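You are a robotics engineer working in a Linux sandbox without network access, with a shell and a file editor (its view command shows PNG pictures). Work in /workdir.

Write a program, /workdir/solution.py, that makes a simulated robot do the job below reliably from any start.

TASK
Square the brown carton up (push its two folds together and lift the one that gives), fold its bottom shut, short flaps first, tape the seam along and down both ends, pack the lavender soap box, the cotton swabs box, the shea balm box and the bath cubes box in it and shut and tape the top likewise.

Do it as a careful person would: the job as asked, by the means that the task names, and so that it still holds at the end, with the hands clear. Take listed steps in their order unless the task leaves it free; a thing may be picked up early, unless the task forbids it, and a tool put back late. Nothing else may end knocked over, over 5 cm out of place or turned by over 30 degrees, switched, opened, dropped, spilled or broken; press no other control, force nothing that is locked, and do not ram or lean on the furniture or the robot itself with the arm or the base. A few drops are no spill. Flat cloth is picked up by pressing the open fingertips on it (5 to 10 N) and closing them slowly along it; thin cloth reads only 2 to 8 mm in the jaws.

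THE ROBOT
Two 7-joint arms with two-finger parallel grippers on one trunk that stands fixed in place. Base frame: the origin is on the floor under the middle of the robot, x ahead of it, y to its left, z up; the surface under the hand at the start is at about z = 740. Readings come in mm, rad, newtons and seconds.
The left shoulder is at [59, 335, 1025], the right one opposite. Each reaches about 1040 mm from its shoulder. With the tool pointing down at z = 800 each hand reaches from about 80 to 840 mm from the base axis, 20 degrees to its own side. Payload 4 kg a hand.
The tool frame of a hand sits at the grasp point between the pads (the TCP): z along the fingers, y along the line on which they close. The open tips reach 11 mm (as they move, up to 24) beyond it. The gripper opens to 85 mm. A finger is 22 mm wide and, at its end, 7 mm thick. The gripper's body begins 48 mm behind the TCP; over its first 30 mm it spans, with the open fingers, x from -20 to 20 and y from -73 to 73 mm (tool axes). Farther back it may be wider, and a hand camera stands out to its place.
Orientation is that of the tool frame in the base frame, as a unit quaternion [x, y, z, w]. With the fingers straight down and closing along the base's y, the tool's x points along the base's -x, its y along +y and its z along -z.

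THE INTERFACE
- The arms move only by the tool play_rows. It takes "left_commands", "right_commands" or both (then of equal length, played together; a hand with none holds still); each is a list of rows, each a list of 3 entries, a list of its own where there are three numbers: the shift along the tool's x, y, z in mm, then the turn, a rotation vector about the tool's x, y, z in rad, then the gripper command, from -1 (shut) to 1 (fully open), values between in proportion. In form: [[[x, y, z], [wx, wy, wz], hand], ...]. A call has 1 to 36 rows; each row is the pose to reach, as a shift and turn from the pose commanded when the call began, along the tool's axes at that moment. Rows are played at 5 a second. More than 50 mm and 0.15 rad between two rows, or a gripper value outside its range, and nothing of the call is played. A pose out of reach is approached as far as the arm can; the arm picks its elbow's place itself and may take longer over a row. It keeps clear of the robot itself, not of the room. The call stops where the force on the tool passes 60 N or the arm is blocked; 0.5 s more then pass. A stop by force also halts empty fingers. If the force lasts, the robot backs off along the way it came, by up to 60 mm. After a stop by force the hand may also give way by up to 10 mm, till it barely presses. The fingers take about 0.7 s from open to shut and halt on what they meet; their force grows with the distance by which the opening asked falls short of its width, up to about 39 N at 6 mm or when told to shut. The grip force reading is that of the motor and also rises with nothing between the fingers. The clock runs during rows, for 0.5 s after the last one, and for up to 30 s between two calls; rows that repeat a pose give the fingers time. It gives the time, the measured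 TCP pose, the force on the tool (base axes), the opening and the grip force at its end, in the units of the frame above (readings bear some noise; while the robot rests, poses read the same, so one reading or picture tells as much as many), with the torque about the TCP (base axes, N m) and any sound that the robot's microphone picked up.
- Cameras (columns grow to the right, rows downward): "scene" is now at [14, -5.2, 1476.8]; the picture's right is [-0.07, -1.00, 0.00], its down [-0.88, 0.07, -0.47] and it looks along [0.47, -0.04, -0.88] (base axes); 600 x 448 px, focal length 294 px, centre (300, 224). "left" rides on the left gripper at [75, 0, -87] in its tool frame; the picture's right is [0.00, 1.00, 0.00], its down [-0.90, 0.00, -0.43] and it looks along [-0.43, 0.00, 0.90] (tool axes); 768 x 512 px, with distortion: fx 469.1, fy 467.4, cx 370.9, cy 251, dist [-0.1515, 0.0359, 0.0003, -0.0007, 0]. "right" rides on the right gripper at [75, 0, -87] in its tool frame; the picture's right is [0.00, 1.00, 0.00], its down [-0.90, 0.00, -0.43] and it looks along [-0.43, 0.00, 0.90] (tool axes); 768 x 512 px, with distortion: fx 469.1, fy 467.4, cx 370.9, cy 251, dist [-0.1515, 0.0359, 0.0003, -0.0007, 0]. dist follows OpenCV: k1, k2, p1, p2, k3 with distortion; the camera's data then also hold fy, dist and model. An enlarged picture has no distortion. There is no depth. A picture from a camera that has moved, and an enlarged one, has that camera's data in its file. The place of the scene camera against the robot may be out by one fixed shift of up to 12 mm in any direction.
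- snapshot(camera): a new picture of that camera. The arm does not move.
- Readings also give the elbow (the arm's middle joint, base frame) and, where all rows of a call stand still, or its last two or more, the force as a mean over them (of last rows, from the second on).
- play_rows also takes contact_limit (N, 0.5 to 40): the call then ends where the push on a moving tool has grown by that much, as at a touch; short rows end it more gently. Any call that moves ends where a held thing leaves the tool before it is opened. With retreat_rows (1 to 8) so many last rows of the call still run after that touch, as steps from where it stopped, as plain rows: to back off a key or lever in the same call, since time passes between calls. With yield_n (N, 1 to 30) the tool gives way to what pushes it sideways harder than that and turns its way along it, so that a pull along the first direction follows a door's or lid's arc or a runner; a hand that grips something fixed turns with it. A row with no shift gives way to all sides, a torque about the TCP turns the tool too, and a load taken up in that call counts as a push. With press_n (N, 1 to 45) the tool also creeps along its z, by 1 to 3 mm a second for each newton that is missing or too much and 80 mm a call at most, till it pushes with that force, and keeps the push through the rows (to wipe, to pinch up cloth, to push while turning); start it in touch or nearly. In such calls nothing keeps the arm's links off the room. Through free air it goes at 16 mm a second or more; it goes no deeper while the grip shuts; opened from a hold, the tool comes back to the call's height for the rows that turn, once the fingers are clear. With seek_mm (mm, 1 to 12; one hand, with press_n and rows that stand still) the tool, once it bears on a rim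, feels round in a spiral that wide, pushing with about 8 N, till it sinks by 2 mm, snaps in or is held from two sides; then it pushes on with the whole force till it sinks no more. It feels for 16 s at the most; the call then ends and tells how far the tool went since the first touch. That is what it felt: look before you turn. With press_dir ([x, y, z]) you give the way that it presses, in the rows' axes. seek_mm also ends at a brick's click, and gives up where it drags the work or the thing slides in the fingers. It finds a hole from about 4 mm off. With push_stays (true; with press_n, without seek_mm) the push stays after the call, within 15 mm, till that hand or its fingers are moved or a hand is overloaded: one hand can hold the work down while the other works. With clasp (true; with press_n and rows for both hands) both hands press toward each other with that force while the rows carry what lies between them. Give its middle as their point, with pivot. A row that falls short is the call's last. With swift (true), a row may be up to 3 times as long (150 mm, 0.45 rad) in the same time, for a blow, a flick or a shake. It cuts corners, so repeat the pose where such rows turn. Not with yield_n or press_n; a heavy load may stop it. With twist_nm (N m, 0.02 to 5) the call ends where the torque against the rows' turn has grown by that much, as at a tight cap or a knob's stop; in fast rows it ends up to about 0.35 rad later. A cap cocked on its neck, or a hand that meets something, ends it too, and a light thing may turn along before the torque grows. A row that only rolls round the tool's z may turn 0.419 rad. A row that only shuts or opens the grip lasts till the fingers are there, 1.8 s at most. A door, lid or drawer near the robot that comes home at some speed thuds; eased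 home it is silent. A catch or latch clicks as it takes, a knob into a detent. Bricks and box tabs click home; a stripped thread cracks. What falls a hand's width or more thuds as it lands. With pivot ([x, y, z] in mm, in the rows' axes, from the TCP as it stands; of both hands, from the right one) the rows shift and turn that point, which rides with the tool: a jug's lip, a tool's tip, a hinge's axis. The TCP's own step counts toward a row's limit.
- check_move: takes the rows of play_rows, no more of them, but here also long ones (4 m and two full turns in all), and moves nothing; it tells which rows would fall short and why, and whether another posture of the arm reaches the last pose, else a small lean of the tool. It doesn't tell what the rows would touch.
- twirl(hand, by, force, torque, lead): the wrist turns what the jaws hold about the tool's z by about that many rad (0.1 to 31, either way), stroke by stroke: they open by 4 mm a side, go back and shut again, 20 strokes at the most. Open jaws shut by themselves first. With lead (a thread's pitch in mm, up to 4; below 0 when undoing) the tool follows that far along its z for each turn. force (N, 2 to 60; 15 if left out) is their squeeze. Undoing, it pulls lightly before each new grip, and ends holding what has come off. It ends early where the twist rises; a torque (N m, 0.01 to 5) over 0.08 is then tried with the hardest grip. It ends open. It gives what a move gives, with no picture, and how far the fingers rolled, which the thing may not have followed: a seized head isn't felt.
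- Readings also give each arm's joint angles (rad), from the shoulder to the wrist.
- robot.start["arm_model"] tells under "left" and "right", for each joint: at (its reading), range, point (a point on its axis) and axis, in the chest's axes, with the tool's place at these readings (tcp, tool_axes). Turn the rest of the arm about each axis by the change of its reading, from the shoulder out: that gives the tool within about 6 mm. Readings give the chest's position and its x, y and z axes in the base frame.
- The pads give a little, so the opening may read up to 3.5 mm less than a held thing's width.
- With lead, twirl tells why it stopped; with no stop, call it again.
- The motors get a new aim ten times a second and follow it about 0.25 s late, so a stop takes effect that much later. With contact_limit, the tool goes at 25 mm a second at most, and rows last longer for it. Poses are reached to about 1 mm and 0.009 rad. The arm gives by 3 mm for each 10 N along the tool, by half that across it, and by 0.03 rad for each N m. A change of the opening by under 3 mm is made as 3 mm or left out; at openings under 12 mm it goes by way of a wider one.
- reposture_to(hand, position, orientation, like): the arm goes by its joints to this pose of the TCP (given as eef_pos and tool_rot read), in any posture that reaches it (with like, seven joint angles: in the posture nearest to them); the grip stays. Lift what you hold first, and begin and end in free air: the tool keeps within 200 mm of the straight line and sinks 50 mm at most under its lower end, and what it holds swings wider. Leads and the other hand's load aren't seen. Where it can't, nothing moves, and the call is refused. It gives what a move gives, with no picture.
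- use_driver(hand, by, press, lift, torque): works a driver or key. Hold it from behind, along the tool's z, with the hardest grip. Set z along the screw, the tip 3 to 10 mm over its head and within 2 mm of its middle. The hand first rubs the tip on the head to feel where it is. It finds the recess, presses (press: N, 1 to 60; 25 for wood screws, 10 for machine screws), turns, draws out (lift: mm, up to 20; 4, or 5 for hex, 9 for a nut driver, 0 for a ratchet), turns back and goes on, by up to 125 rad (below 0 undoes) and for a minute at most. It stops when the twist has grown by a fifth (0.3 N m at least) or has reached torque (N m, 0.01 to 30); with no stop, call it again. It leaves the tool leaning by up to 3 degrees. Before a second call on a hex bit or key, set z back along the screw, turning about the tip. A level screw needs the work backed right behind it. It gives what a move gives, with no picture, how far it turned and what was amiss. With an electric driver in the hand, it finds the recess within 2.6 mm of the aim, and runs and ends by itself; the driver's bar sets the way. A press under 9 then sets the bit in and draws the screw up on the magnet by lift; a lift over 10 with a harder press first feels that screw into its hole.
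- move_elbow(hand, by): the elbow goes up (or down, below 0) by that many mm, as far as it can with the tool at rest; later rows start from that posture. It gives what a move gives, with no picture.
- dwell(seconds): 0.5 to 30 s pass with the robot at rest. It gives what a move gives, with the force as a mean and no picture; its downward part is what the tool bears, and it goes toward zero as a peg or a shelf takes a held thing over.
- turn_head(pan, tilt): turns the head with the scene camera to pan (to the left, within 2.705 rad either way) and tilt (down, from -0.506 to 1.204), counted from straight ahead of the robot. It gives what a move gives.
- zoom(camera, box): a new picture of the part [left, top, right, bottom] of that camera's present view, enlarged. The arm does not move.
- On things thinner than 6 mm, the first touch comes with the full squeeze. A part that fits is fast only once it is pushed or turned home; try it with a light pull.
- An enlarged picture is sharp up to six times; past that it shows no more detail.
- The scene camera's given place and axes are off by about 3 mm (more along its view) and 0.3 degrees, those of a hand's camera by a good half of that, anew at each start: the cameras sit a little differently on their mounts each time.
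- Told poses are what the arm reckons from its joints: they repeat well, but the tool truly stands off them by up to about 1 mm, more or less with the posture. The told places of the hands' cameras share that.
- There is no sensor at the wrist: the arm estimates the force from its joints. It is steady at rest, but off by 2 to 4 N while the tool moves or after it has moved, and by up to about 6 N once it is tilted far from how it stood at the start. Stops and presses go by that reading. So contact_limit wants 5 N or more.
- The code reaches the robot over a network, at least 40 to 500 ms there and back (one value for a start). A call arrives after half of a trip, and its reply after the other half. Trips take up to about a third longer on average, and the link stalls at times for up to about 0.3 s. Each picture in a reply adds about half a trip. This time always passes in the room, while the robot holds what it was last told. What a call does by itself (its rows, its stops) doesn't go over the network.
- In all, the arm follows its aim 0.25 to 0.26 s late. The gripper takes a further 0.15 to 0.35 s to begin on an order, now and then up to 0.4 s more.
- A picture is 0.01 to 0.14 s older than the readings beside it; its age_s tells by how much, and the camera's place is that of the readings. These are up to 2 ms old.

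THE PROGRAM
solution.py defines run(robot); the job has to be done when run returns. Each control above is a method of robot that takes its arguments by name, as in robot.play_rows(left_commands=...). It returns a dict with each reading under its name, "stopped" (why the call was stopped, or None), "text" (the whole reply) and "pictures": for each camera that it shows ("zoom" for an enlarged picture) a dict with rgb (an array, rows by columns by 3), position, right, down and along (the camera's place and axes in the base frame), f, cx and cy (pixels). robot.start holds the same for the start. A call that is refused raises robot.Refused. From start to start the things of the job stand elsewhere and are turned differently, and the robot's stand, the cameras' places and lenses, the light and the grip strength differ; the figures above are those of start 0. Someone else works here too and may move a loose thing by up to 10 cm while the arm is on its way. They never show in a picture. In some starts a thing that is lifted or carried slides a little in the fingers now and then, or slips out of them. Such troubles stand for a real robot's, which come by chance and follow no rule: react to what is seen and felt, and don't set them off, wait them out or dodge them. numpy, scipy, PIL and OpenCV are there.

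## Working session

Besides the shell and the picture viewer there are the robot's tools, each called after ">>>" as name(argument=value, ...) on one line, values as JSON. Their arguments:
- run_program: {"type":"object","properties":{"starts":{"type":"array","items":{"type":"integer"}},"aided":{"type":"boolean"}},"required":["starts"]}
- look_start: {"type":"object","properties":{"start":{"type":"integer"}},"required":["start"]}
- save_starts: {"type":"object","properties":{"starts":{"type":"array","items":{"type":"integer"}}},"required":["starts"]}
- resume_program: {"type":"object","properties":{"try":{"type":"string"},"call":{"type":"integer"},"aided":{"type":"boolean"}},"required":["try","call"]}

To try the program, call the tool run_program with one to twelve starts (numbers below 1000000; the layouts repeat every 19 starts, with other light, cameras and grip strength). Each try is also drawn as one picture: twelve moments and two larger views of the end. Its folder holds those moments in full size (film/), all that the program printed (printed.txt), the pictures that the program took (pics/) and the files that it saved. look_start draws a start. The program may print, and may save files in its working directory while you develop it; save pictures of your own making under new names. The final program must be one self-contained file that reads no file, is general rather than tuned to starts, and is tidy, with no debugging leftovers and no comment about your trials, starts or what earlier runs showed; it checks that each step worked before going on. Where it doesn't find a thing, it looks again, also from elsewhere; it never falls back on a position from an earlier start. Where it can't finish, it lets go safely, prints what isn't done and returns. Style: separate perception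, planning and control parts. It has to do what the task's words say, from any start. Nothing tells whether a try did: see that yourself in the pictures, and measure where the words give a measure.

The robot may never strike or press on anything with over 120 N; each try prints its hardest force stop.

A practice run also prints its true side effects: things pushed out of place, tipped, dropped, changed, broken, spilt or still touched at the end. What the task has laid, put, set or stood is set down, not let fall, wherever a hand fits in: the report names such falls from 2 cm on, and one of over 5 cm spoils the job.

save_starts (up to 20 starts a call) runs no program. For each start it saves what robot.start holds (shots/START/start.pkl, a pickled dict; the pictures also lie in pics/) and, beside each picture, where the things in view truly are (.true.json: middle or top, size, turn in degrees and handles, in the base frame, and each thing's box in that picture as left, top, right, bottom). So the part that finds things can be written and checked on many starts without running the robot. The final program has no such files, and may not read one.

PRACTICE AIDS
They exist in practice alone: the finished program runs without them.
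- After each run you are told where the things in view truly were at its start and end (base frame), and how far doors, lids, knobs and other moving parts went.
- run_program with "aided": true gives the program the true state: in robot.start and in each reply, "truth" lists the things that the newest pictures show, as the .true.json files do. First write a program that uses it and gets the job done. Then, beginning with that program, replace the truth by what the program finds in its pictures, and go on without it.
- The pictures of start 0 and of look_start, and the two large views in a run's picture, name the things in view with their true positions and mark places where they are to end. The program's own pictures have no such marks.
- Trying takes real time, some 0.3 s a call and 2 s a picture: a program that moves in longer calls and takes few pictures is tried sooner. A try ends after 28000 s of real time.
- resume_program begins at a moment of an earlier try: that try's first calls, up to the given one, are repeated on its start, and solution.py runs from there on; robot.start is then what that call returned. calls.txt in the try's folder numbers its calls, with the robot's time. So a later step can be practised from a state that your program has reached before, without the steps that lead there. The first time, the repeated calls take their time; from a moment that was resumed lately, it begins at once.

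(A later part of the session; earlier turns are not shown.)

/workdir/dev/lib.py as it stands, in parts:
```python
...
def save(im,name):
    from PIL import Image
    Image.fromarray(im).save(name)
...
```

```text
truly, at the start (base frame, mm): brown carton middle [479.0, -196.0, 742.0], turned -69.0 degrees; lavender soap box middle [633.0, 250.0, 761.0], turned -164.0 degrees; brown carton inside top [437.0, -212.0, 818.0], turned -69.0 degrees; cotton swabs box middle [582.0, 101.0, 764.0], turned -164.0 degrees; shea balm box middle [546.0, 226.0, 764.0], turned -164.0 degrees; bath cubes box middle [668.0, 125.0, 762.0], turned -164.0 degrees; brown carton left wall middle [466.0, -164.0, 748.0], turned to 2.0 degrees (shut 90.0, open 0.0); brown carton left top flap middle [545.0, -133.0, 748.0], turned to 0.0 degrees (shut 90.0, open 0.0); brown carton front top flap middle [561.0, -164.0, 742.0], turned to 0.0 degrees (shut 90.0, open 0.0); brown carton back wall middle [533.0, -336.0, 751.0], turned to 178.0 degrees (shut 90.0, open 0.0); brown carton left bottom flap middle [387.0, -194.0, 748.0], turned to 0.0 degrees (shut 90.0, open 0.0); brown carton front bottom flap middle [396.0, -228.0, 742.0], turned to 0.0 degrees (shut 90.0, open 0.0); brown carton back top flap middle [616.0, -304.0, 751.0], turned to 0.0 degrees (shut 90.0, open 0.0); brown carton back bottom flap middle [450.0, -368.0, 751.0], turned to 0.0 degrees (shut 90.0, open 0.0); grey goods tray middle [607.0, 176.0, 746.0], turned -164.0 degrees; carton leaflet middle [818.0, -244.0, 873.0], turned -90.0 degrees
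truly, at the end (base frame, mm): brown carton middle [510.0, -169.0, 792.0], turned -140.0 degrees; red tape gun middle [505.0, -546.0, 769.0], turned -18.0 degrees; grey goods tray middle [607.0, 176.0, 746.0], turned -164.0 degrees; brown carton right top flap middle [404.0, -157.0, 839.0], turned to 89.7 degrees (shut 90.0, open 0.0); brown carton right wall middle [375.0, -182.0, 792.0], turned to 89.9 degrees (shut 90.0, open 0.0); brown carton front top flap middle [485.0, -139.0, 843.0], turned to 90.0 degrees (shut 90.0, open 0.0)
truly, parts that move: brown carton left wall turns from 90 (shut) to 0 (open) degrees: 2 at the start, 2 to 135 on the way, 89.9 at the end; brown carton left top flap turns from 90 (shut) to 0 (open) degrees: 0 at the start, 0 to 89.7 on the way, 89.7 at the end; brown carton front top flap turns from 90 (shut) to 0 (open) degrees: 0 at the start, -0.4 to 90 on the way, 90 at the end; brown carton back wall turns from 90 (shut) to 0 (open) degrees: 178 at the start, 45 to 178 on the way, 90.1 at the end; brown carton left bottom flap turns from 90 (shut) to 0 (open) degrees: 0 at the start, 0 to 91.7 on the way, 89.7 at the end; brown carton front bottom flap turns from 90 (shut) to 0 (open) degrees: 0 at the start, 0 to 90.3 on the way, 90 at the end; brown carton back top flap turns from 90 (shut) to 0 (open) degrees: 0 at the start, 0 to 90 on the way, 90 at the end; brown carton back bottom flap turns from 90 (shut) to 0 (open) degrees: 0 at the start, -0.2 to 90.3 on the way, 90 at the end
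Could not pack the bath cubes box at attempt 1: the left hand has lost its hold.
Could not pack the bath cubes box at attempt 2: the bath cubes box was moved.
The carton is packed, shut and taped.

start 320: the program ran to its end; ended at 934 s after 388 calls; force stops 0; side effects: none; picture: runs/076_start320/film.png
truly, at the start (base frame, mm): brown carton middle [404.0, -85.0, 742.0], turned -92.0 degrees; lavender soap box middle [358.0, 231.0, 761.0], turned -79.0 degrees; brown carton inside top [359.0, -83.0, 818.0], turned -92.0 degrees; cotton swabs box middle [504.0, 169.0, 764.0], turned -79.0 degrees; shea balm box middle [376.0, 143.0, 764.0], turned -79.0 degrees; bath cubes box middle [486.0, 257.0, 762.0], turned -79.0 degrees; brown carton back top flap middle [488.0, -237.0, 751.0], turned to 0.0 degrees (shut 90.0, open 0.0); grey goods tray middle [431.0, 200.0, 746.0], turned -79.0 degrees; brown carton back wall middle [399.0, -234.0, 751.0], turned to 178.0 degrees (shut 90.0, open 0.0); brown carton front top flap middle [493.0, -88.0, 742.0], turned to 0.0 degrees (shut 90.0, open 0.0); brown carton left top flap middle [490.0, -52.0, 748.0], turned to 0.0 degrees (shut 90.0, open 0.0); brown carton left wall middle [405.0, -50.0, 748.0], turned to 2.0 degrees (shut 90.0, open 0.0); carton leaflet middle [789.0, -207.0, 873.0], turned -106.0 degrees; brown carton back bottom flap middle [310.0, -232.0, 751.0], turned to 0.0 degrees (shut 90.0, open 0.0); brown carton front bottom flap middle [315.0, -82.0, 742.0], turned to 0.0 degrees (shut 90.0, open 0.0); brown carton left bottom flap middle [320.0, -47.0, 748.0], turned to 0.0 degrees (shut 90.0, open 0.0)
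truly, at the end (base frame, mm): brown carton middle [511.0, -166.0, 792.0], turned -140.0 degrees; red tape gun middle [440.0, -464.0, 769.0], turned 16.0 degrees; grey goods tray middle [431.0, 200.0, 746.0], turned -79.0 degrees; brown carton right top flap middle [405.0, -155.0, 839.0], turned to 89.7 degrees (shut 90.0, open 0.0); brown carton right wall middle [375.0, -180.0, 792.0], turned to 89.7 degrees (shut 90.0, open 0.0); brown carton front top flap middle [486.0, -137.0, 843.0], turned to 90.0 degrees (shut 90.0, open 0.0); brown carton left top flap middle [517.0, -60.0, 839.0], turned to 89.7 degrees (shut 90.0, open 0.0)
truly, parts that move: brown carton back top flap turns from 90 (shut) to 0 (open) degrees: 0 at the start, 0 to 90 on the way, 90 at the end; brown carton back wall turns from 90 (shut) to 0 (open) degrees: 178 at the start, 45 to 178 on the way, 90.3 at the end; brown carton front top flap turns from 90 (shut) to 0 (open) degrees: 0 at the start, -0.2 to 90 on the way, 90 at the end; brown carton left top flap turns from 90 (shut) to 0 (open) degrees: 0 at the start, 0 to 90.6 on the way, 89.7 at the end; brown carton left wall turns from 90 (shut) to 0 (open) degrees: 2 at the start, 2 to 135 on the way, 89.7 at the end; brown carton back bottom flap turns from 90 (shut) to 0 (open) degrees: 0 at the start, 0 to 90.1 on the way, 90 at the end; brown carton front bottom flap turns from 90 (shut) to 0 (open) degrees: 0 at the start, 0 to 90.1 on the way, 90 at the end; brown carton left bottom flap turns from 90 (shut) to 0 (open) degrees: 0 at the start, 0 to 91.7 on the way, 89.7 at the end
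Could not square the carton up at attempt 1: the carton does not stay square.
The carton is packed, shut and taped.

start 321: the program ran to its end; ended at 804 s after 348 calls; force stops 0; side effects: none; picture: runs/076_start321/film.png
truly, at the start (base frame, mm): brown carton middle [482.0, -231.0, 742.0], turned -73.0 degrees; lavender soap box middle [557.0, 128.0, 761.0], turned 149.0 degrees; brown carton inside top [439.0, -244.0, 818.0], turned -73.0 degrees; cotton swabs box middle [414.0, 62.0, 764.0], turned 149.0 degrees; shea balm box middle [480.0, 174.0, 764.0], turned 149.0 degrees; bath cubes box middle [491.0, 16.0, 762.0], turned 149.0 degrees; brown carton back wall middle [527.0, -374.0, 751.0], turned to 178.0 degrees (shut 90.0, open 0.0); brown carton back top flap middle [611.0, -348.0, 751.0], turned to 0.0 degrees (shut 90.0, open 0.0); brown carton back bottom flap middle [442.0, -401.0, 751.0], turned to 0.0 degrees (shut 90.0, open 0.0); brown carton front top flap middle [567.0, -205.0, 742.0], turned to 0.0 degrees (shut 90.0, open 0.0); brown carton left wall middle [471.0, -198.0, 748.0], turned to 2.0 degrees (shut 90.0, open 0.0); brown carton front bottom flap middle [397.0, -258.0, 742.0], turned to 0.0 degrees (shut 90.0, open 0.0); brown carton left top flap middle [552.0, -172.0, 748.0], turned to 0.0 degrees (shut 90.0, open 0.0); grey goods tray middle [486.0, 95.0, 746.0], turned 149.0 degrees; brown carton left bottom flap middle [390.0, -223.0, 748.0], turned to 0.0 degrees (shut 90.0, open 0.0); carton leaflet middle [803.0, -227.0, 873.0], turned -94.0 degrees
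truly, at the end (base frame, mm): brown carton middle [470.0, -249.0, 792.0], turned -129.0 degrees; red tape gun middle [487.0, -649.0, 769.0], turned -16.0 degrees; brown carton right top flap middle [364.0, -257.0, 839.0], turned to 89.7 degrees (shut 90.0, open 0.0); brown carton right wall middle [339.0, -286.0, 792.0], turned to 89.9 degrees (shut 90.0, open 0.0); brown carton front top flap middle [440.0, -224.0, 843.0], turned to 89.6 degrees (shut 90.0, open 0.0); grey goods tray middle [486.0, 95.0, 746.0], turned 149.0 degrees; brown carton back top flap middle [380.0, -175.0, 843.0], turned to 89.7 degrees (shut 90.0, open 0.0); brown carton left top flap middle [457.0, -143.0, 839.0], turned to 89.7 degrees (shut 90.0, open 0.0); brown carton back wall middle [351.0, -151.0, 792.0], turned to 90.1 degrees (shut 90.0, open 0.0)
truly, parts that move: brown carton back wall turns from 90 (shut) to 0 (open) degrees: 178 at the start, 45 to 178 on the way, 90.1 at the end; brown carton back top flap turns from 90 (shut) to 0 (open) degrees: 0 at the start, 0 to 89.7 on the way, 89.7 at the end; brown carton back bottom flap turns from 90 (shut) to 0 (open) degrees: 0 at the start, -0.2 to 90.1 on the way, 90 at the end; brown carton front top flap turns from 90 (shut) to 0 (open) degrees: 0 at the start, 0 to 89.7 on the way, 89.6 at the end; brown carton left wall turns from 90 (shut) to 0 (open) degrees: 2 at the start, 2 to 135 on the way, 89.9 at the end; brown carton front bottom flap turns from 90 (shut) to 0 (open) degrees: 0 at the start, 0 to 90.1 on the way, 90 at the end; brown carton left top flap turns from 90 (shut) to 0 (open) degrees: 0 at the start, 0 to 90.4 on the way, 89.7 at the end; brown carton left bottom flap turns from 90 (shut) to 0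 (open) degrees: 0 at the start, 0 to 92.2 on the way, 89.7 at the end
The carton is packed, shut and taped.

start 322: the program ran to its end; ended at 875 s after 349 calls; force stops 0; side effects: none; picture: runs/076_start322/film.png
truly, at the start (base frame, mm): brown carton middle [476.0, -121.0, 742.0], turned -83.0 degrees; lavender soap box middle [624.0, 176.0, 761.0], turned 95.0 degrees; brown carton inside top [432.0, -126.0, 818.0], turned -83.0 degrees; cotton swabs box middle [486.0, 254.0, 764.0], turned 95.0 degrees; shea balm box middle [616.0, 266.0, 764.0], turned 95.0 degrees; bath cubes box middle [494.0, 165.0, 762.0], turned 95.0 degrees; brown carton back wall middle [493.0, -270.0, 751.0], turned to 178.0 degrees (shut 90.0, open 0.0); brown carton back top flap middle [582.0, -260.0, 751.0], turned to 0.0 degrees (shut 90.0, open 0.0); brown carton back bottom flap middle [405.0, -280.0, 751.0], turned to 0.0 degrees (shut 90.0, open 0.0); brown carton left wall middle [472.0, -86.0, 748.0], turned to 2.0 degrees (shut 90.0, open 0.0); brown carton front top flap middle [565.0, -111.0, 742.0], turned to 0.0 degrees (shut 90.0, open 0.0); brown carton left top flap middle [557.0, -76.0, 748.0], turned to 0.0 degrees (shut 90.0, open 0.0); grey goods tray middle [555.0, 215.0, 746.0], turned 95.0 degrees; brown carton front bottom flap middle [388.0, -131.0, 742.0], turned to 0.0 degrees (shut 90.0, open 0.0); brown carton left bottom flap middle [388.0, -95.0, 748.0], turned to 0.0 degrees (shut 90.0, open 0.0); carton leaflet middle [769.0, -220.0, 873.0], turned -86.0 degrees
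truly, at the end (base frame, mm): brown carton middle [502.0, -178.0, 792.0], turned -140.0 degrees; red tape gun middle [446.0, -445.0, 769.0], turned -7.0 degrees; grey goods tray middle [555.0, 215.0, 746.0], turned 95.0 degrees; brown carton right top flap middle [396.0, -167.0, 839.0], turned to 89.7 degrees (shut 90.0, open 0.0); brown carton right wall middle [367.0, -191.0, 792.0], turned to 90.0 degrees (shut 90.0, open 0.0); brown carton front top flap middle [477.0, -149.0, 843.0], turned to 90.0 degrees (shut 90.0, open 0.0)
truly, parts that move: brown carton back wall turns from 90 (shut) to 0 (open) degrees: 178 at the start, 45 to 178 on the way, 90 at the end; brown carton back top flap turns from 90 (shut) to 0 (open) degrees: 0 at the start, -0.2 to 90 on the way, 90 at the end; brown carton back bottom flap turns from 90 (shut) to 0 (open) degrees: 0 at the start, -0.3 to 90.3 on the way, 90 at the end; brown carton left wall turns from 90 (shut) to 0 (open) degrees: 2 at the start, 2 to 135 on the way, 90 at the end; brown carton front top flap turns from 90 (shut) to 0 (open) degrees: 0 at the start, -0.8 to 90 on the way, 90 at the end; brown carton left top flap turns from 90 (shut) to 0 (open) degrees: 0 at the start, 0 to 89.8 on the way, 89.7 at the end; brown carton front bottom flap turns from 90 (shut) to 0 (open) degrees: 0 at the start, 0 to 90.1 on the way, 90 at the end; brown carton left bottom flap turns from 90 (shut) to 0 (open) degrees: 0 at the start, 0 to 92.1 on the way, 89.7 at the end
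The carton is packed, shut and taped.

start 323: the program ran to its end; ended at 827 s after 375 calls; force stops 0; side effects: none; picture: runs/076_start323/film.png
truly, at the start (base frame, mm): brown carton middle [529.0, -145.0, 742.0], turned -95.0 degrees; lavender soap box middle [592.0, 80.0, 761.0], turned 34.0 degrees; brown carton inside top [485.0, -140.0, 818.0], turned -95.0 degrees; cotton swabs box middle [592.0, 238.0, 764.0], turned 34.0 degrees; shea balm box middle [666.0, 131.0, 764.0], turned 34.0 degrees; bath cubes box middle [518.0, 187.0, 762.0], turned 34.0 degrees; brown carton back wall middle [515.0, -294.0, 751.0], turned to 178.0 degrees (shut 90.0, open 0.0); brown carton back bottom flap middle [426.0, -285.0, 751.0], turned to 0.0 degrees (shut 90.0, open 0.0); brown carton back top flap middle [603.0, -302.0, 751.0], turned to 0.0 degrees (shut 90.0, open 0.0); brown carton front bottom flap middle [440.0, -136.0, 742.0], turned to 0.0 degrees (shut 90.0, open 0.0); brown carton left wall middle [532.0, -110.0, 748.0], turned to 2.0 degrees (shut 90.0, open 0.0); brown carton left bottom flap middle [448.0, -102.0, 748.0], turned to 0.0 degrees (shut 90.0, open 0.0); brown carton front top flap middle [617.0, -153.0, 742.0], turned to 0.0 degrees (shut 90.0, open 0.0); brown carton left top flap middle [617.0, -118.0, 748.0], turned to 0.0 degrees (shut 90.0, open 0.0); grey goods tray middle [592.0, 159.0, 746.0], turned 34.0 degrees; red tape gun middle [546.0, -559.0, 769.0], turned -2.0 degrees
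truly, at the end (base frame, mm): brown carton middle [531.0, -178.0, 792.0], turned -139.0 degrees; red tape gun middle [546.0, -558.0, 769.0], turned -2.0 degrees; grey goods tray middle [592.0, 159.0, 746.0], turned 34.0 degrees; brown carton right top flap middle [426.0, -168.0, 839.0], turned to 89.7 degrees (shut 90.0, open 0.0); brown carton right wall middle [396.0, -192.0, 792.0], turned to 89.9 degrees (shut 90.0, open 0.0); brown carton front top flap middle [507.0, -149.0, 843.0], turned to 90.0 degrees (shut 90.0, open 0.0)
truly, parts that move: brown carton back wall turns from 90 (shut) to 0 (open) degrees: 178 at the start, 45 to 178 on the way, 90.1 at the end; brown carton back bottom flap turns from 90 (shut) to 0 (open) degrees: 0 at the start, -0.1 to 90.1 on the way, 90 at the end; brown carton back top flap turns from 90 (shut) to 0 (open) degrees: 0 at the start, 0 to 90 on the way, 90 at the end; brown carton front bottom flap turns from 90 (shut) to 0 (open) degrees: 0 at the start, 0 to 90.3 on the way, 90 at the end; brown carton left wall turns from 90 (shut) to 0 (open) degrees: 2 at the start, 2 to 135 on the way, 89.9 at the end; brown carton left bottom flap turns from 90 (shut) to 0 (open) degrees: 0 at the start, 0 to 92 on the way, 89.7 at the end; brown carton front top flap turns from 90 (shut) to 0 (open) degrees: 0 at the start, -0.1 to 90 on the way, 90 at the end; brown carton left top flap turns from 90 (shut) to 0 (open) degrees: 0 at the start, 0 to 89.7 on the way, 89.7 at the end
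Could not tape the top at attempt 1: the tape gun has slid too far in the fingers.
The carton is packed, shut and taped.
```

```bash
cd /workdir && md5sum solution.py solution_076.py && grep -n "open(" solution.py | cut -c1-90; export OMP_NUM_THREADS=1; python3 dev/verify.py '076_*' /tmp/v.png; ls runs/076_start315/pics | head -40 | tr '\n' ' '; grep -a -l "does not stay square" runs/0[5-7]*/printed.txt
```

```text
295a8ceb54b77dbeac0b407bf5a68dc0  solution.py
295a8ceb54b77dbeac0b407bf5a68dc0  solution_076.py
2026:    def draw_open(self, goal):
2055:        self.draw_open(self.site)
2065:            self.draw_open(self.site)
2320:            self.draw_open(self.planner.site_clear_of(grasp, self.carton))
312 [('inverted', 189), ('upright', 413)]
313 [('inverted', 169), ('upright', 391)]
314 [('inverted', 169), ('upright', 396)]
315 [('inverted', 206), ('upright', 430)]
316 [('inverted', 183), ('upright', 405)]
317 [('inverted', 173), ('upright', 398)]
318 [('inverted', 167), ('upright', 388)]
319 [('inverted', 169), ('upright', 422)]
320 [('inverted', 204), ('upright', 435)]
321 [('inverted', 169), ('upright', 391)]
322 [('inverted', 170), ('upright', 394)]
323 [('inverted', 175), ('upright', 421)]
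000_left.json 000_left.png 000_right.json 000_right.png 000_scene.json 000_scene.png 010_scene.json 010_scene.png 011_zoom.json 011_zoom.png 014_zoom.json 014_zoom.png 015_left.json 015_left.png 016_right.json 016_right.png 021_zoom.json 021_zoom.png 027_zoom.json 027_zoom.png 050_zoom.json 050_zoom.png 055_zoom.json 055_zoom.png 057_zoom.json 057_zoom.png 058_left.json 058_left.png 059_right.json 059_right.png 064_zoom.json 064_zoom.png 069_zoom.json 069_zoom.png 090_zoom.json 090_zoom.png 093_zoom.json 093_zoom.png 104_zoom.json 104_zoom.png runs/056_start17/printed.txt
runs/056_start8/printed.txt
runs/066_start211/printed.txt
runs/076_start315/printed.txt
runs/076_start320/printed.txt
```

View /tmp/v.png

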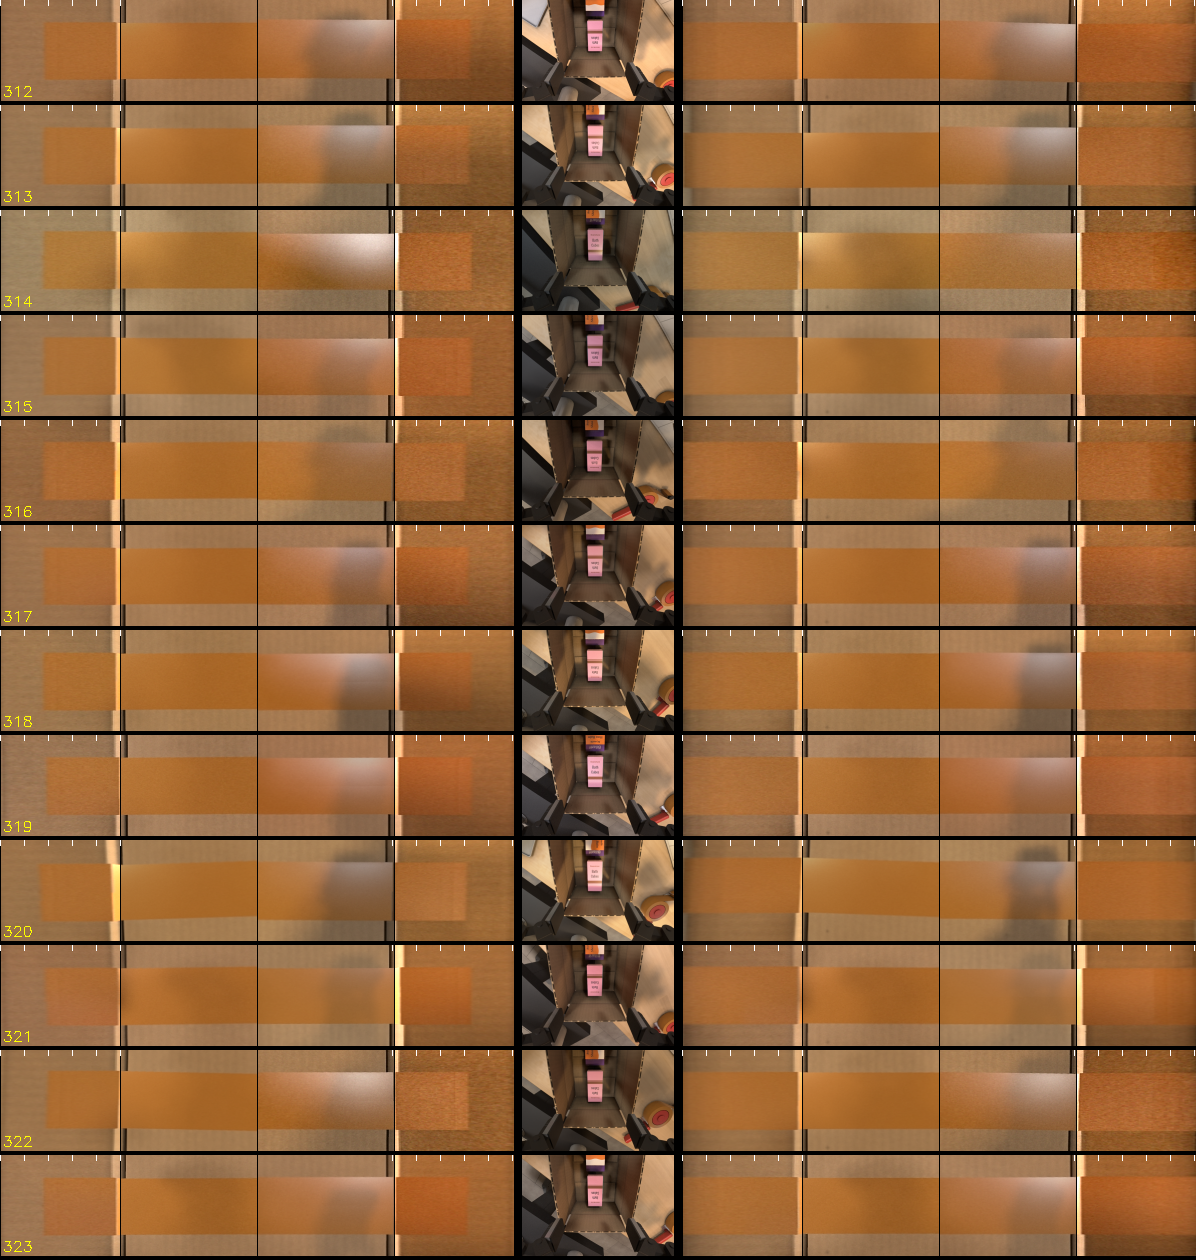

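```bash
cd /workdir && md5sum solution.py solution_076.py && ls dev/s && wc -l solution.py && ls runs | tail -15
```

```text
295a8ceb54b77dbeac0b407bf5a68dc0  solution.py
295a8ceb54b77dbeac0b407bf5a68dc0  solution_076.py
0_base.py
1_a_view.py
1_b_models.py
1_c_find.py
1_d_sight.py
2_plan.py
3_control.py
4_job.py
2404 solution.py
075_start199
075_start200
075_start207
076_start312
076_start313
076_start314
076_start315
076_start316
076_start317
076_start318
076_start319
076_start320
076_start321
076_start322
076_start323
```

```bash
cd /workdir && head -30 runs/076_start315/printed.txt; echo ------; head -30 runs/076_start320/printed.txt; echo -----; ls runs/076_start315/pics | head -40
```

```text
Could not square the carton up at attempt 1: the carton does not stay square.
The carton is packed, shut and taped.
------
Could not square the carton up at attempt 1: the carton does not stay square.
The carton is packed, shut and taped.
-----
000_left.json
000_left.png
000_right.json
000_right.png
000_scene.json
000_scene.png
010_scene.json
010_scene.png
011_zoom.json
011_zoom.png
014_zoom.json
014_zoom.png
015_left.json
015_left.png
016_right.json
016_right.png
021_zoom.json
021_zoom.png
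027_zoom.json
027_zoom.png
050_zoom.json
050_zoom.png
055_zoom.json
055_zoom.png
057_zoom.json
057_zoom.png
058_left.json
058_left.png
059_right.json
059_right.png
064_zoom.json
064_zoom.png
069_zoom.json
069_zoom.png
090_zoom.json
090_zoom.png
093_zoom.json
093_zoom.png
104_zoom.json
104_zoom.png
```

```bash
cd /workdir && grep -n "does not stay square" -B75 -A25 solution.py | sed -n 1,170p
```

```text
1891-        for hand in HANDS:
1892-            arms.reposture(hand, Pose(self.ASIDE[hand], axes(-Z, X), FULL_GAP))
1893-        self.carton, self.gun = self.sight.survey()
1894-        self.look(FLAT)
1895-
1896-    # ---- squaring up
1897-
1898-    def slide_flat(self):
1899-        """Draw the flat carton to where there is room to open it and tip it over."""
1900-        arms = self.arms
1901-        arms.swing(*flat_viewing_poses(self.carton))
1902-        flat = self.carton = self.sight.align(self.carton, FLAT, HANDS)
1903-        self.site, self.pitch = self.planner.turning_site(flat, flat=True)
1904-        path = [slide_poses(place, 4) for place in [flat] + self.planner.slide_path(flat, self.site)]
1905-        arms.swing(*slide_poses(flat, 150))
1906-        arms.prepare(*zip(*path))
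1907-        arms.move(*slide_poses(flat, 45))
1908-        self.confirm()
1909-        arms.move(*path[0], step=8, rest=2)
1910-        arms.move(*zip(*path), step=10, turn=0.05, rest=2)
1911-        arms.move(*[[pose, pose.moved(90 * Z)] for pose in slide_poses(self.site, 30)], step=20)
1912-        self.carton = self.site
1913-        if not self.look(FLAT).near(self.site, 20, 6):
1914-            raise Trouble("the flat carton did not come along")
1915-
1916-    def lift_fold(self, push, lower):
1917-        """Push the folds together and lift the right one. Where the carton stays flat, lay it down again."""
1918-        arms, flat, first = self.arms, self.carton, self.shape.wall
1919-
1920-        def poses(angle, push):
1921-            return (left_fold_pose(flat, 7 + 15 * ramp(angle, 50, 75) + 8 * ramp(angle, 85, 92), push),
1922-                    right_fold_pose(flat, angle, push, lower * ramp(angle, 30, 10)))
1923-
1924-        def follow(*angles):
1925-            angles = [angle for angle in angles if angle >= first] or [first]
1926-            arms.move(*zip(*[poses(angle, push * ramp(angle, 42, 12)) for angle in angles]), step=4, turn=0.06, rest=2)
1927-
1928-        start = poses(first, -10)
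1929-        arms.swing(*[pose.moved((110 + 150 * sin(first)) * Z) for pose in start])
1930-        arms.prepare([start[0], left_fold_pose(flat, 30, 0), left_fold_pose(flat, 10, -120).moved(170 * Z)],
1931-                     [right_fold_pose(flat, angle) for angle in (first, 45, 70, 96, 120, 144) if angle >= first])
1932-        arms.move(*[[pose.moved(60 * Z), pose.moved(20 * Z)] for pose in start])
1933-        arms.move(*start, step=8)
1934-        follow(2, 2, *range(3, 13))
1935-        follow(*range(15, 46, 3))
1936-        if (arms.give("right") - arms.give("left")) @ flat.u > 17:
1937-            follow(*range(42, 2, -4), 2)
1938-            arms.move(*start, step=4)
1939-            raise Trouble("the carton does not open")
1940-        follow(*range(50, 90, 5), 88, 92, 96)
1941-
1942-    def fold_past_square(self):
1943-        """Fold the walls well past square, so that they spring back to about square."""
1944-        arms, flat = self.arms, self.carton
1945-        arms.move(right=right_fold_pose(flat, 97, press=11), step=2, rest=2)
1946-        left = arms.told["left"]
1947-        arms.move(left=[left.moved(10 * Z - 12 * flat.u), left.moved(70 * Z - 50 * flat.u),
1948-                        left_fold_pose(flat, 10, -120).moved(170 * Z)])
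1949-        arms.move(right=[right_fold_pose(flat, angle, press=11 - 5 * ramp(angle, 105, 120))
1950-                         for angle in np.linspace(97, 144, 12)], step=8, rest=2)
1951-        arms.move(right=[right_fold_pose(flat, angle, press=6 - 10 * ramp(angle, 110, 90), hooked=True)
1952-                         for angle in np.linspace(144, 85, 24)], step=8, rest=2)
1953-        right = arms.told["right"]
1954-        arms.move(right=[right.moved(30 * flat.u + 15 * Z), right.moved(100 * flat.u + 70 * Z)], step=15)
1955-
1956-    def square_up(self):
1957-        if self.attempt:
1958-            self.look(FLAT, *HALF_OPEN, TUBE)
1959-        if self.shape == FLAT and not (self.site and self.carton.near(self.site, 20, 6)):
1960-            self.slide_flat()
1961-        self.lift_fold(*((19, 0), (23, 2), (23, -2))[self.attempt % 3])
1962-        self.fold_past_square()
1963-        self.aside(left=-Y, right=Y)
1964-        self.look(TUBE, *HALF_OPEN, FLAT)
1965-        if self.shape.wall < 72:
1966:            raise Trouble("the carton does not stay square")
1967-
1968-    # ---- moving and turning the carton
1969-
1970-    def clasp(self, poses, path):
1971-        """Close both hands on the end walls and follow the path; poses(half) has them that far from the middle."""
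1972-        arms = self.arms
1973-        arms.move(*poses(OUT_LONG + 22), step=30)
1974-        arms.move(*poses(OUT_LONG + 4), step=10)
1975-        arms.move(*poses(CLASP_HALF), step=3, rest=2)
1976-        if (arms.give("right") - arms.give("left")) @ self.carton.u < 2:
1977-            raise Trouble("the carton is not between the hands")
1978-        arms.move(*zip(*path), step=10, turn=0.06, rest=2)
1979-
1980-    def quarter_turn(self, before, after):
1981-        """Tip the carton a quarter turn away from the robot, between both hands."""
1982-        arms, section = self.arms, QUARTER_TURNS[before.stand]
1983-        if self.attempt:
1984-            self.look(before, after)
1985-            if self.shape.stand == after.stand:
1986-                return
1987-
1988-        def poses(place, turned, half, lift=0.0):
1989-            middle = place.at(0, 0, clasp_height(section, turned) + lift)
1990-            return clasp_poses(middle, place.u, half, CLASP_TILT, self.pitch - turned)
1991-
```

```bash
cd /workdir && sed -n 1,100p runs/076_start315/calls.txt | cut -c1-200
```

```text
1 3.0 s move_elbow
2 5.2 s move_elbow
3 7.8 s play_rows
4 17.2 s reposture_to
5 25.6 s reposture_to
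6 27.0 s turn_head
7 27.3 s snapshot
8 30.0 s zoom
9 34.5 s play_rows
10 34.8 s zoom
11 35.2 s snapshot
12 36.0 s snapshot
13 43.1 s play_rows
14 45.3 s move_elbow
15 47.5 s play_rows
16 47.7 s zoom
17 50.5 s play_rows
18 55.9 s play_rows
19 59.0 s play_rows
20 59.2 s zoom
21 65.4 s play_rows
22 67.2 s move_elbow
23 68.8 s play_rows
24 70.2 s play_rows
25 75.2 s play_rows
26 80.9 s play_rows
27 88.9 s play_rows
28 92.0 s play_rows
29 94.3 s play_rows
30 96.4 s play_rows
31 102.2 s play_rows
32 108.2 s play_rows
33 110.8 s play_rows
34 116.5 s play_rows
35 116.7 s zoom
36 119.5 s play_rows
37 120.9 s play_rows
38 125.1 s play_rows
39 125.4 s zoom
40 130.7 s play_rows
41 131.0 s zoom
42 131.5 s snapshot
43 132.2 s snapshot
44 139.2 s play_rows
45 140.6 s play_rows
46 140.9 s zoom
47 143.7 s play_rows
48 146.7 s play_rows
49 149.1 s play_rows
50 149.3 s zoom
51 155.3 s play_rows
52 156.7 s play_rows
53 158.1 s play_rows
54 163.3 s play_rows
55 168.9 s play_rows
56 177.1 s play_rows
57 180.1 s play_rows
58 183.0 s play_rows
59 185.8 s play_rows
60 188.5 s play_rows
61 192.8 s play_rows
62 194.7 s play_rows
63 200.2 s play_rows
64 202.8 s play_rows
65 208.5 s play_rows
66 208.8 s zoom
67 214.2 s play_rows
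68 215.9 s move_elbow
69 216.2 s zoom
70 218.5 s play_rows
71 219.7 s play_rows
72 221.7 s play_rows
73 229.1 s play_rows
74 230.9 s play_rows
75 232.5 s play_rows
76 234.5 s play_rows
77 238.5 s play_rows
78 238.9 s zoom
79 242.9 s play_rows
80 243.9 s play_rows
81 244.2 s zoom
82 246.6 s play_rows
83 248.9 s play_rows
84 253.3 s play_rows
85 255.8 s play_rows
86 257.2 s play_rows
87 258.2 s play_rows
88 262.2 s play_rows
89 262.5 s zoom
90 262.9 s snapshot
91 267.9 s play_rows
92 268.2 s zoom
93 272.8 s play_rows
94 273.1 s zoom
95 275.1 s play_rows
96 281.3 s play_rows
97 284.3 s play_rows
98 288.3 s play_rows
99 289.6 s play_rows
100 291.9 s play_rows
```

```bash
cd /workdir && python3 - <<'E'
from PIL import Image
ims=[]
for s,names in ((315,['021_zoom','027_zoom','050_zoom','090_zoom']),):
    for n in names:
        im=Image.open(f'runs/076_start{s}/pics/{n}.png').convert('RGB'); im.thumbnail((480,360)); ims.append(im)
import glob,os
print([os.path.basename(p) for p in sorted(glob.glob('runs/076_start320/pics/*_zoom.png'))[:10]])
z=sorted(glob.glob('runs/076_start320/pics/*_zoom.png'))
for p in [z[2],z[3],z[4],z[9]]:
    im=Image.open(p).convert('RGB'); im.thumbnail((480,360)); ims.append(im)
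W=Image.new('RGB',(480*4,360*2),'white')
for i,im in enumerate(ims): W.paste(im,((i%4)*480,(i//4)*360))
W.save('/tmp/sq.png')
E
```

```text
['010_zoom.png', '013_zoom.png', '020_zoom.png', '026_zoom.png', '048_zoom.png', '053_zoom.png', '055_zoom.png', '062_zoom.png', '067_zoom.png', '088_zoom.png']
```

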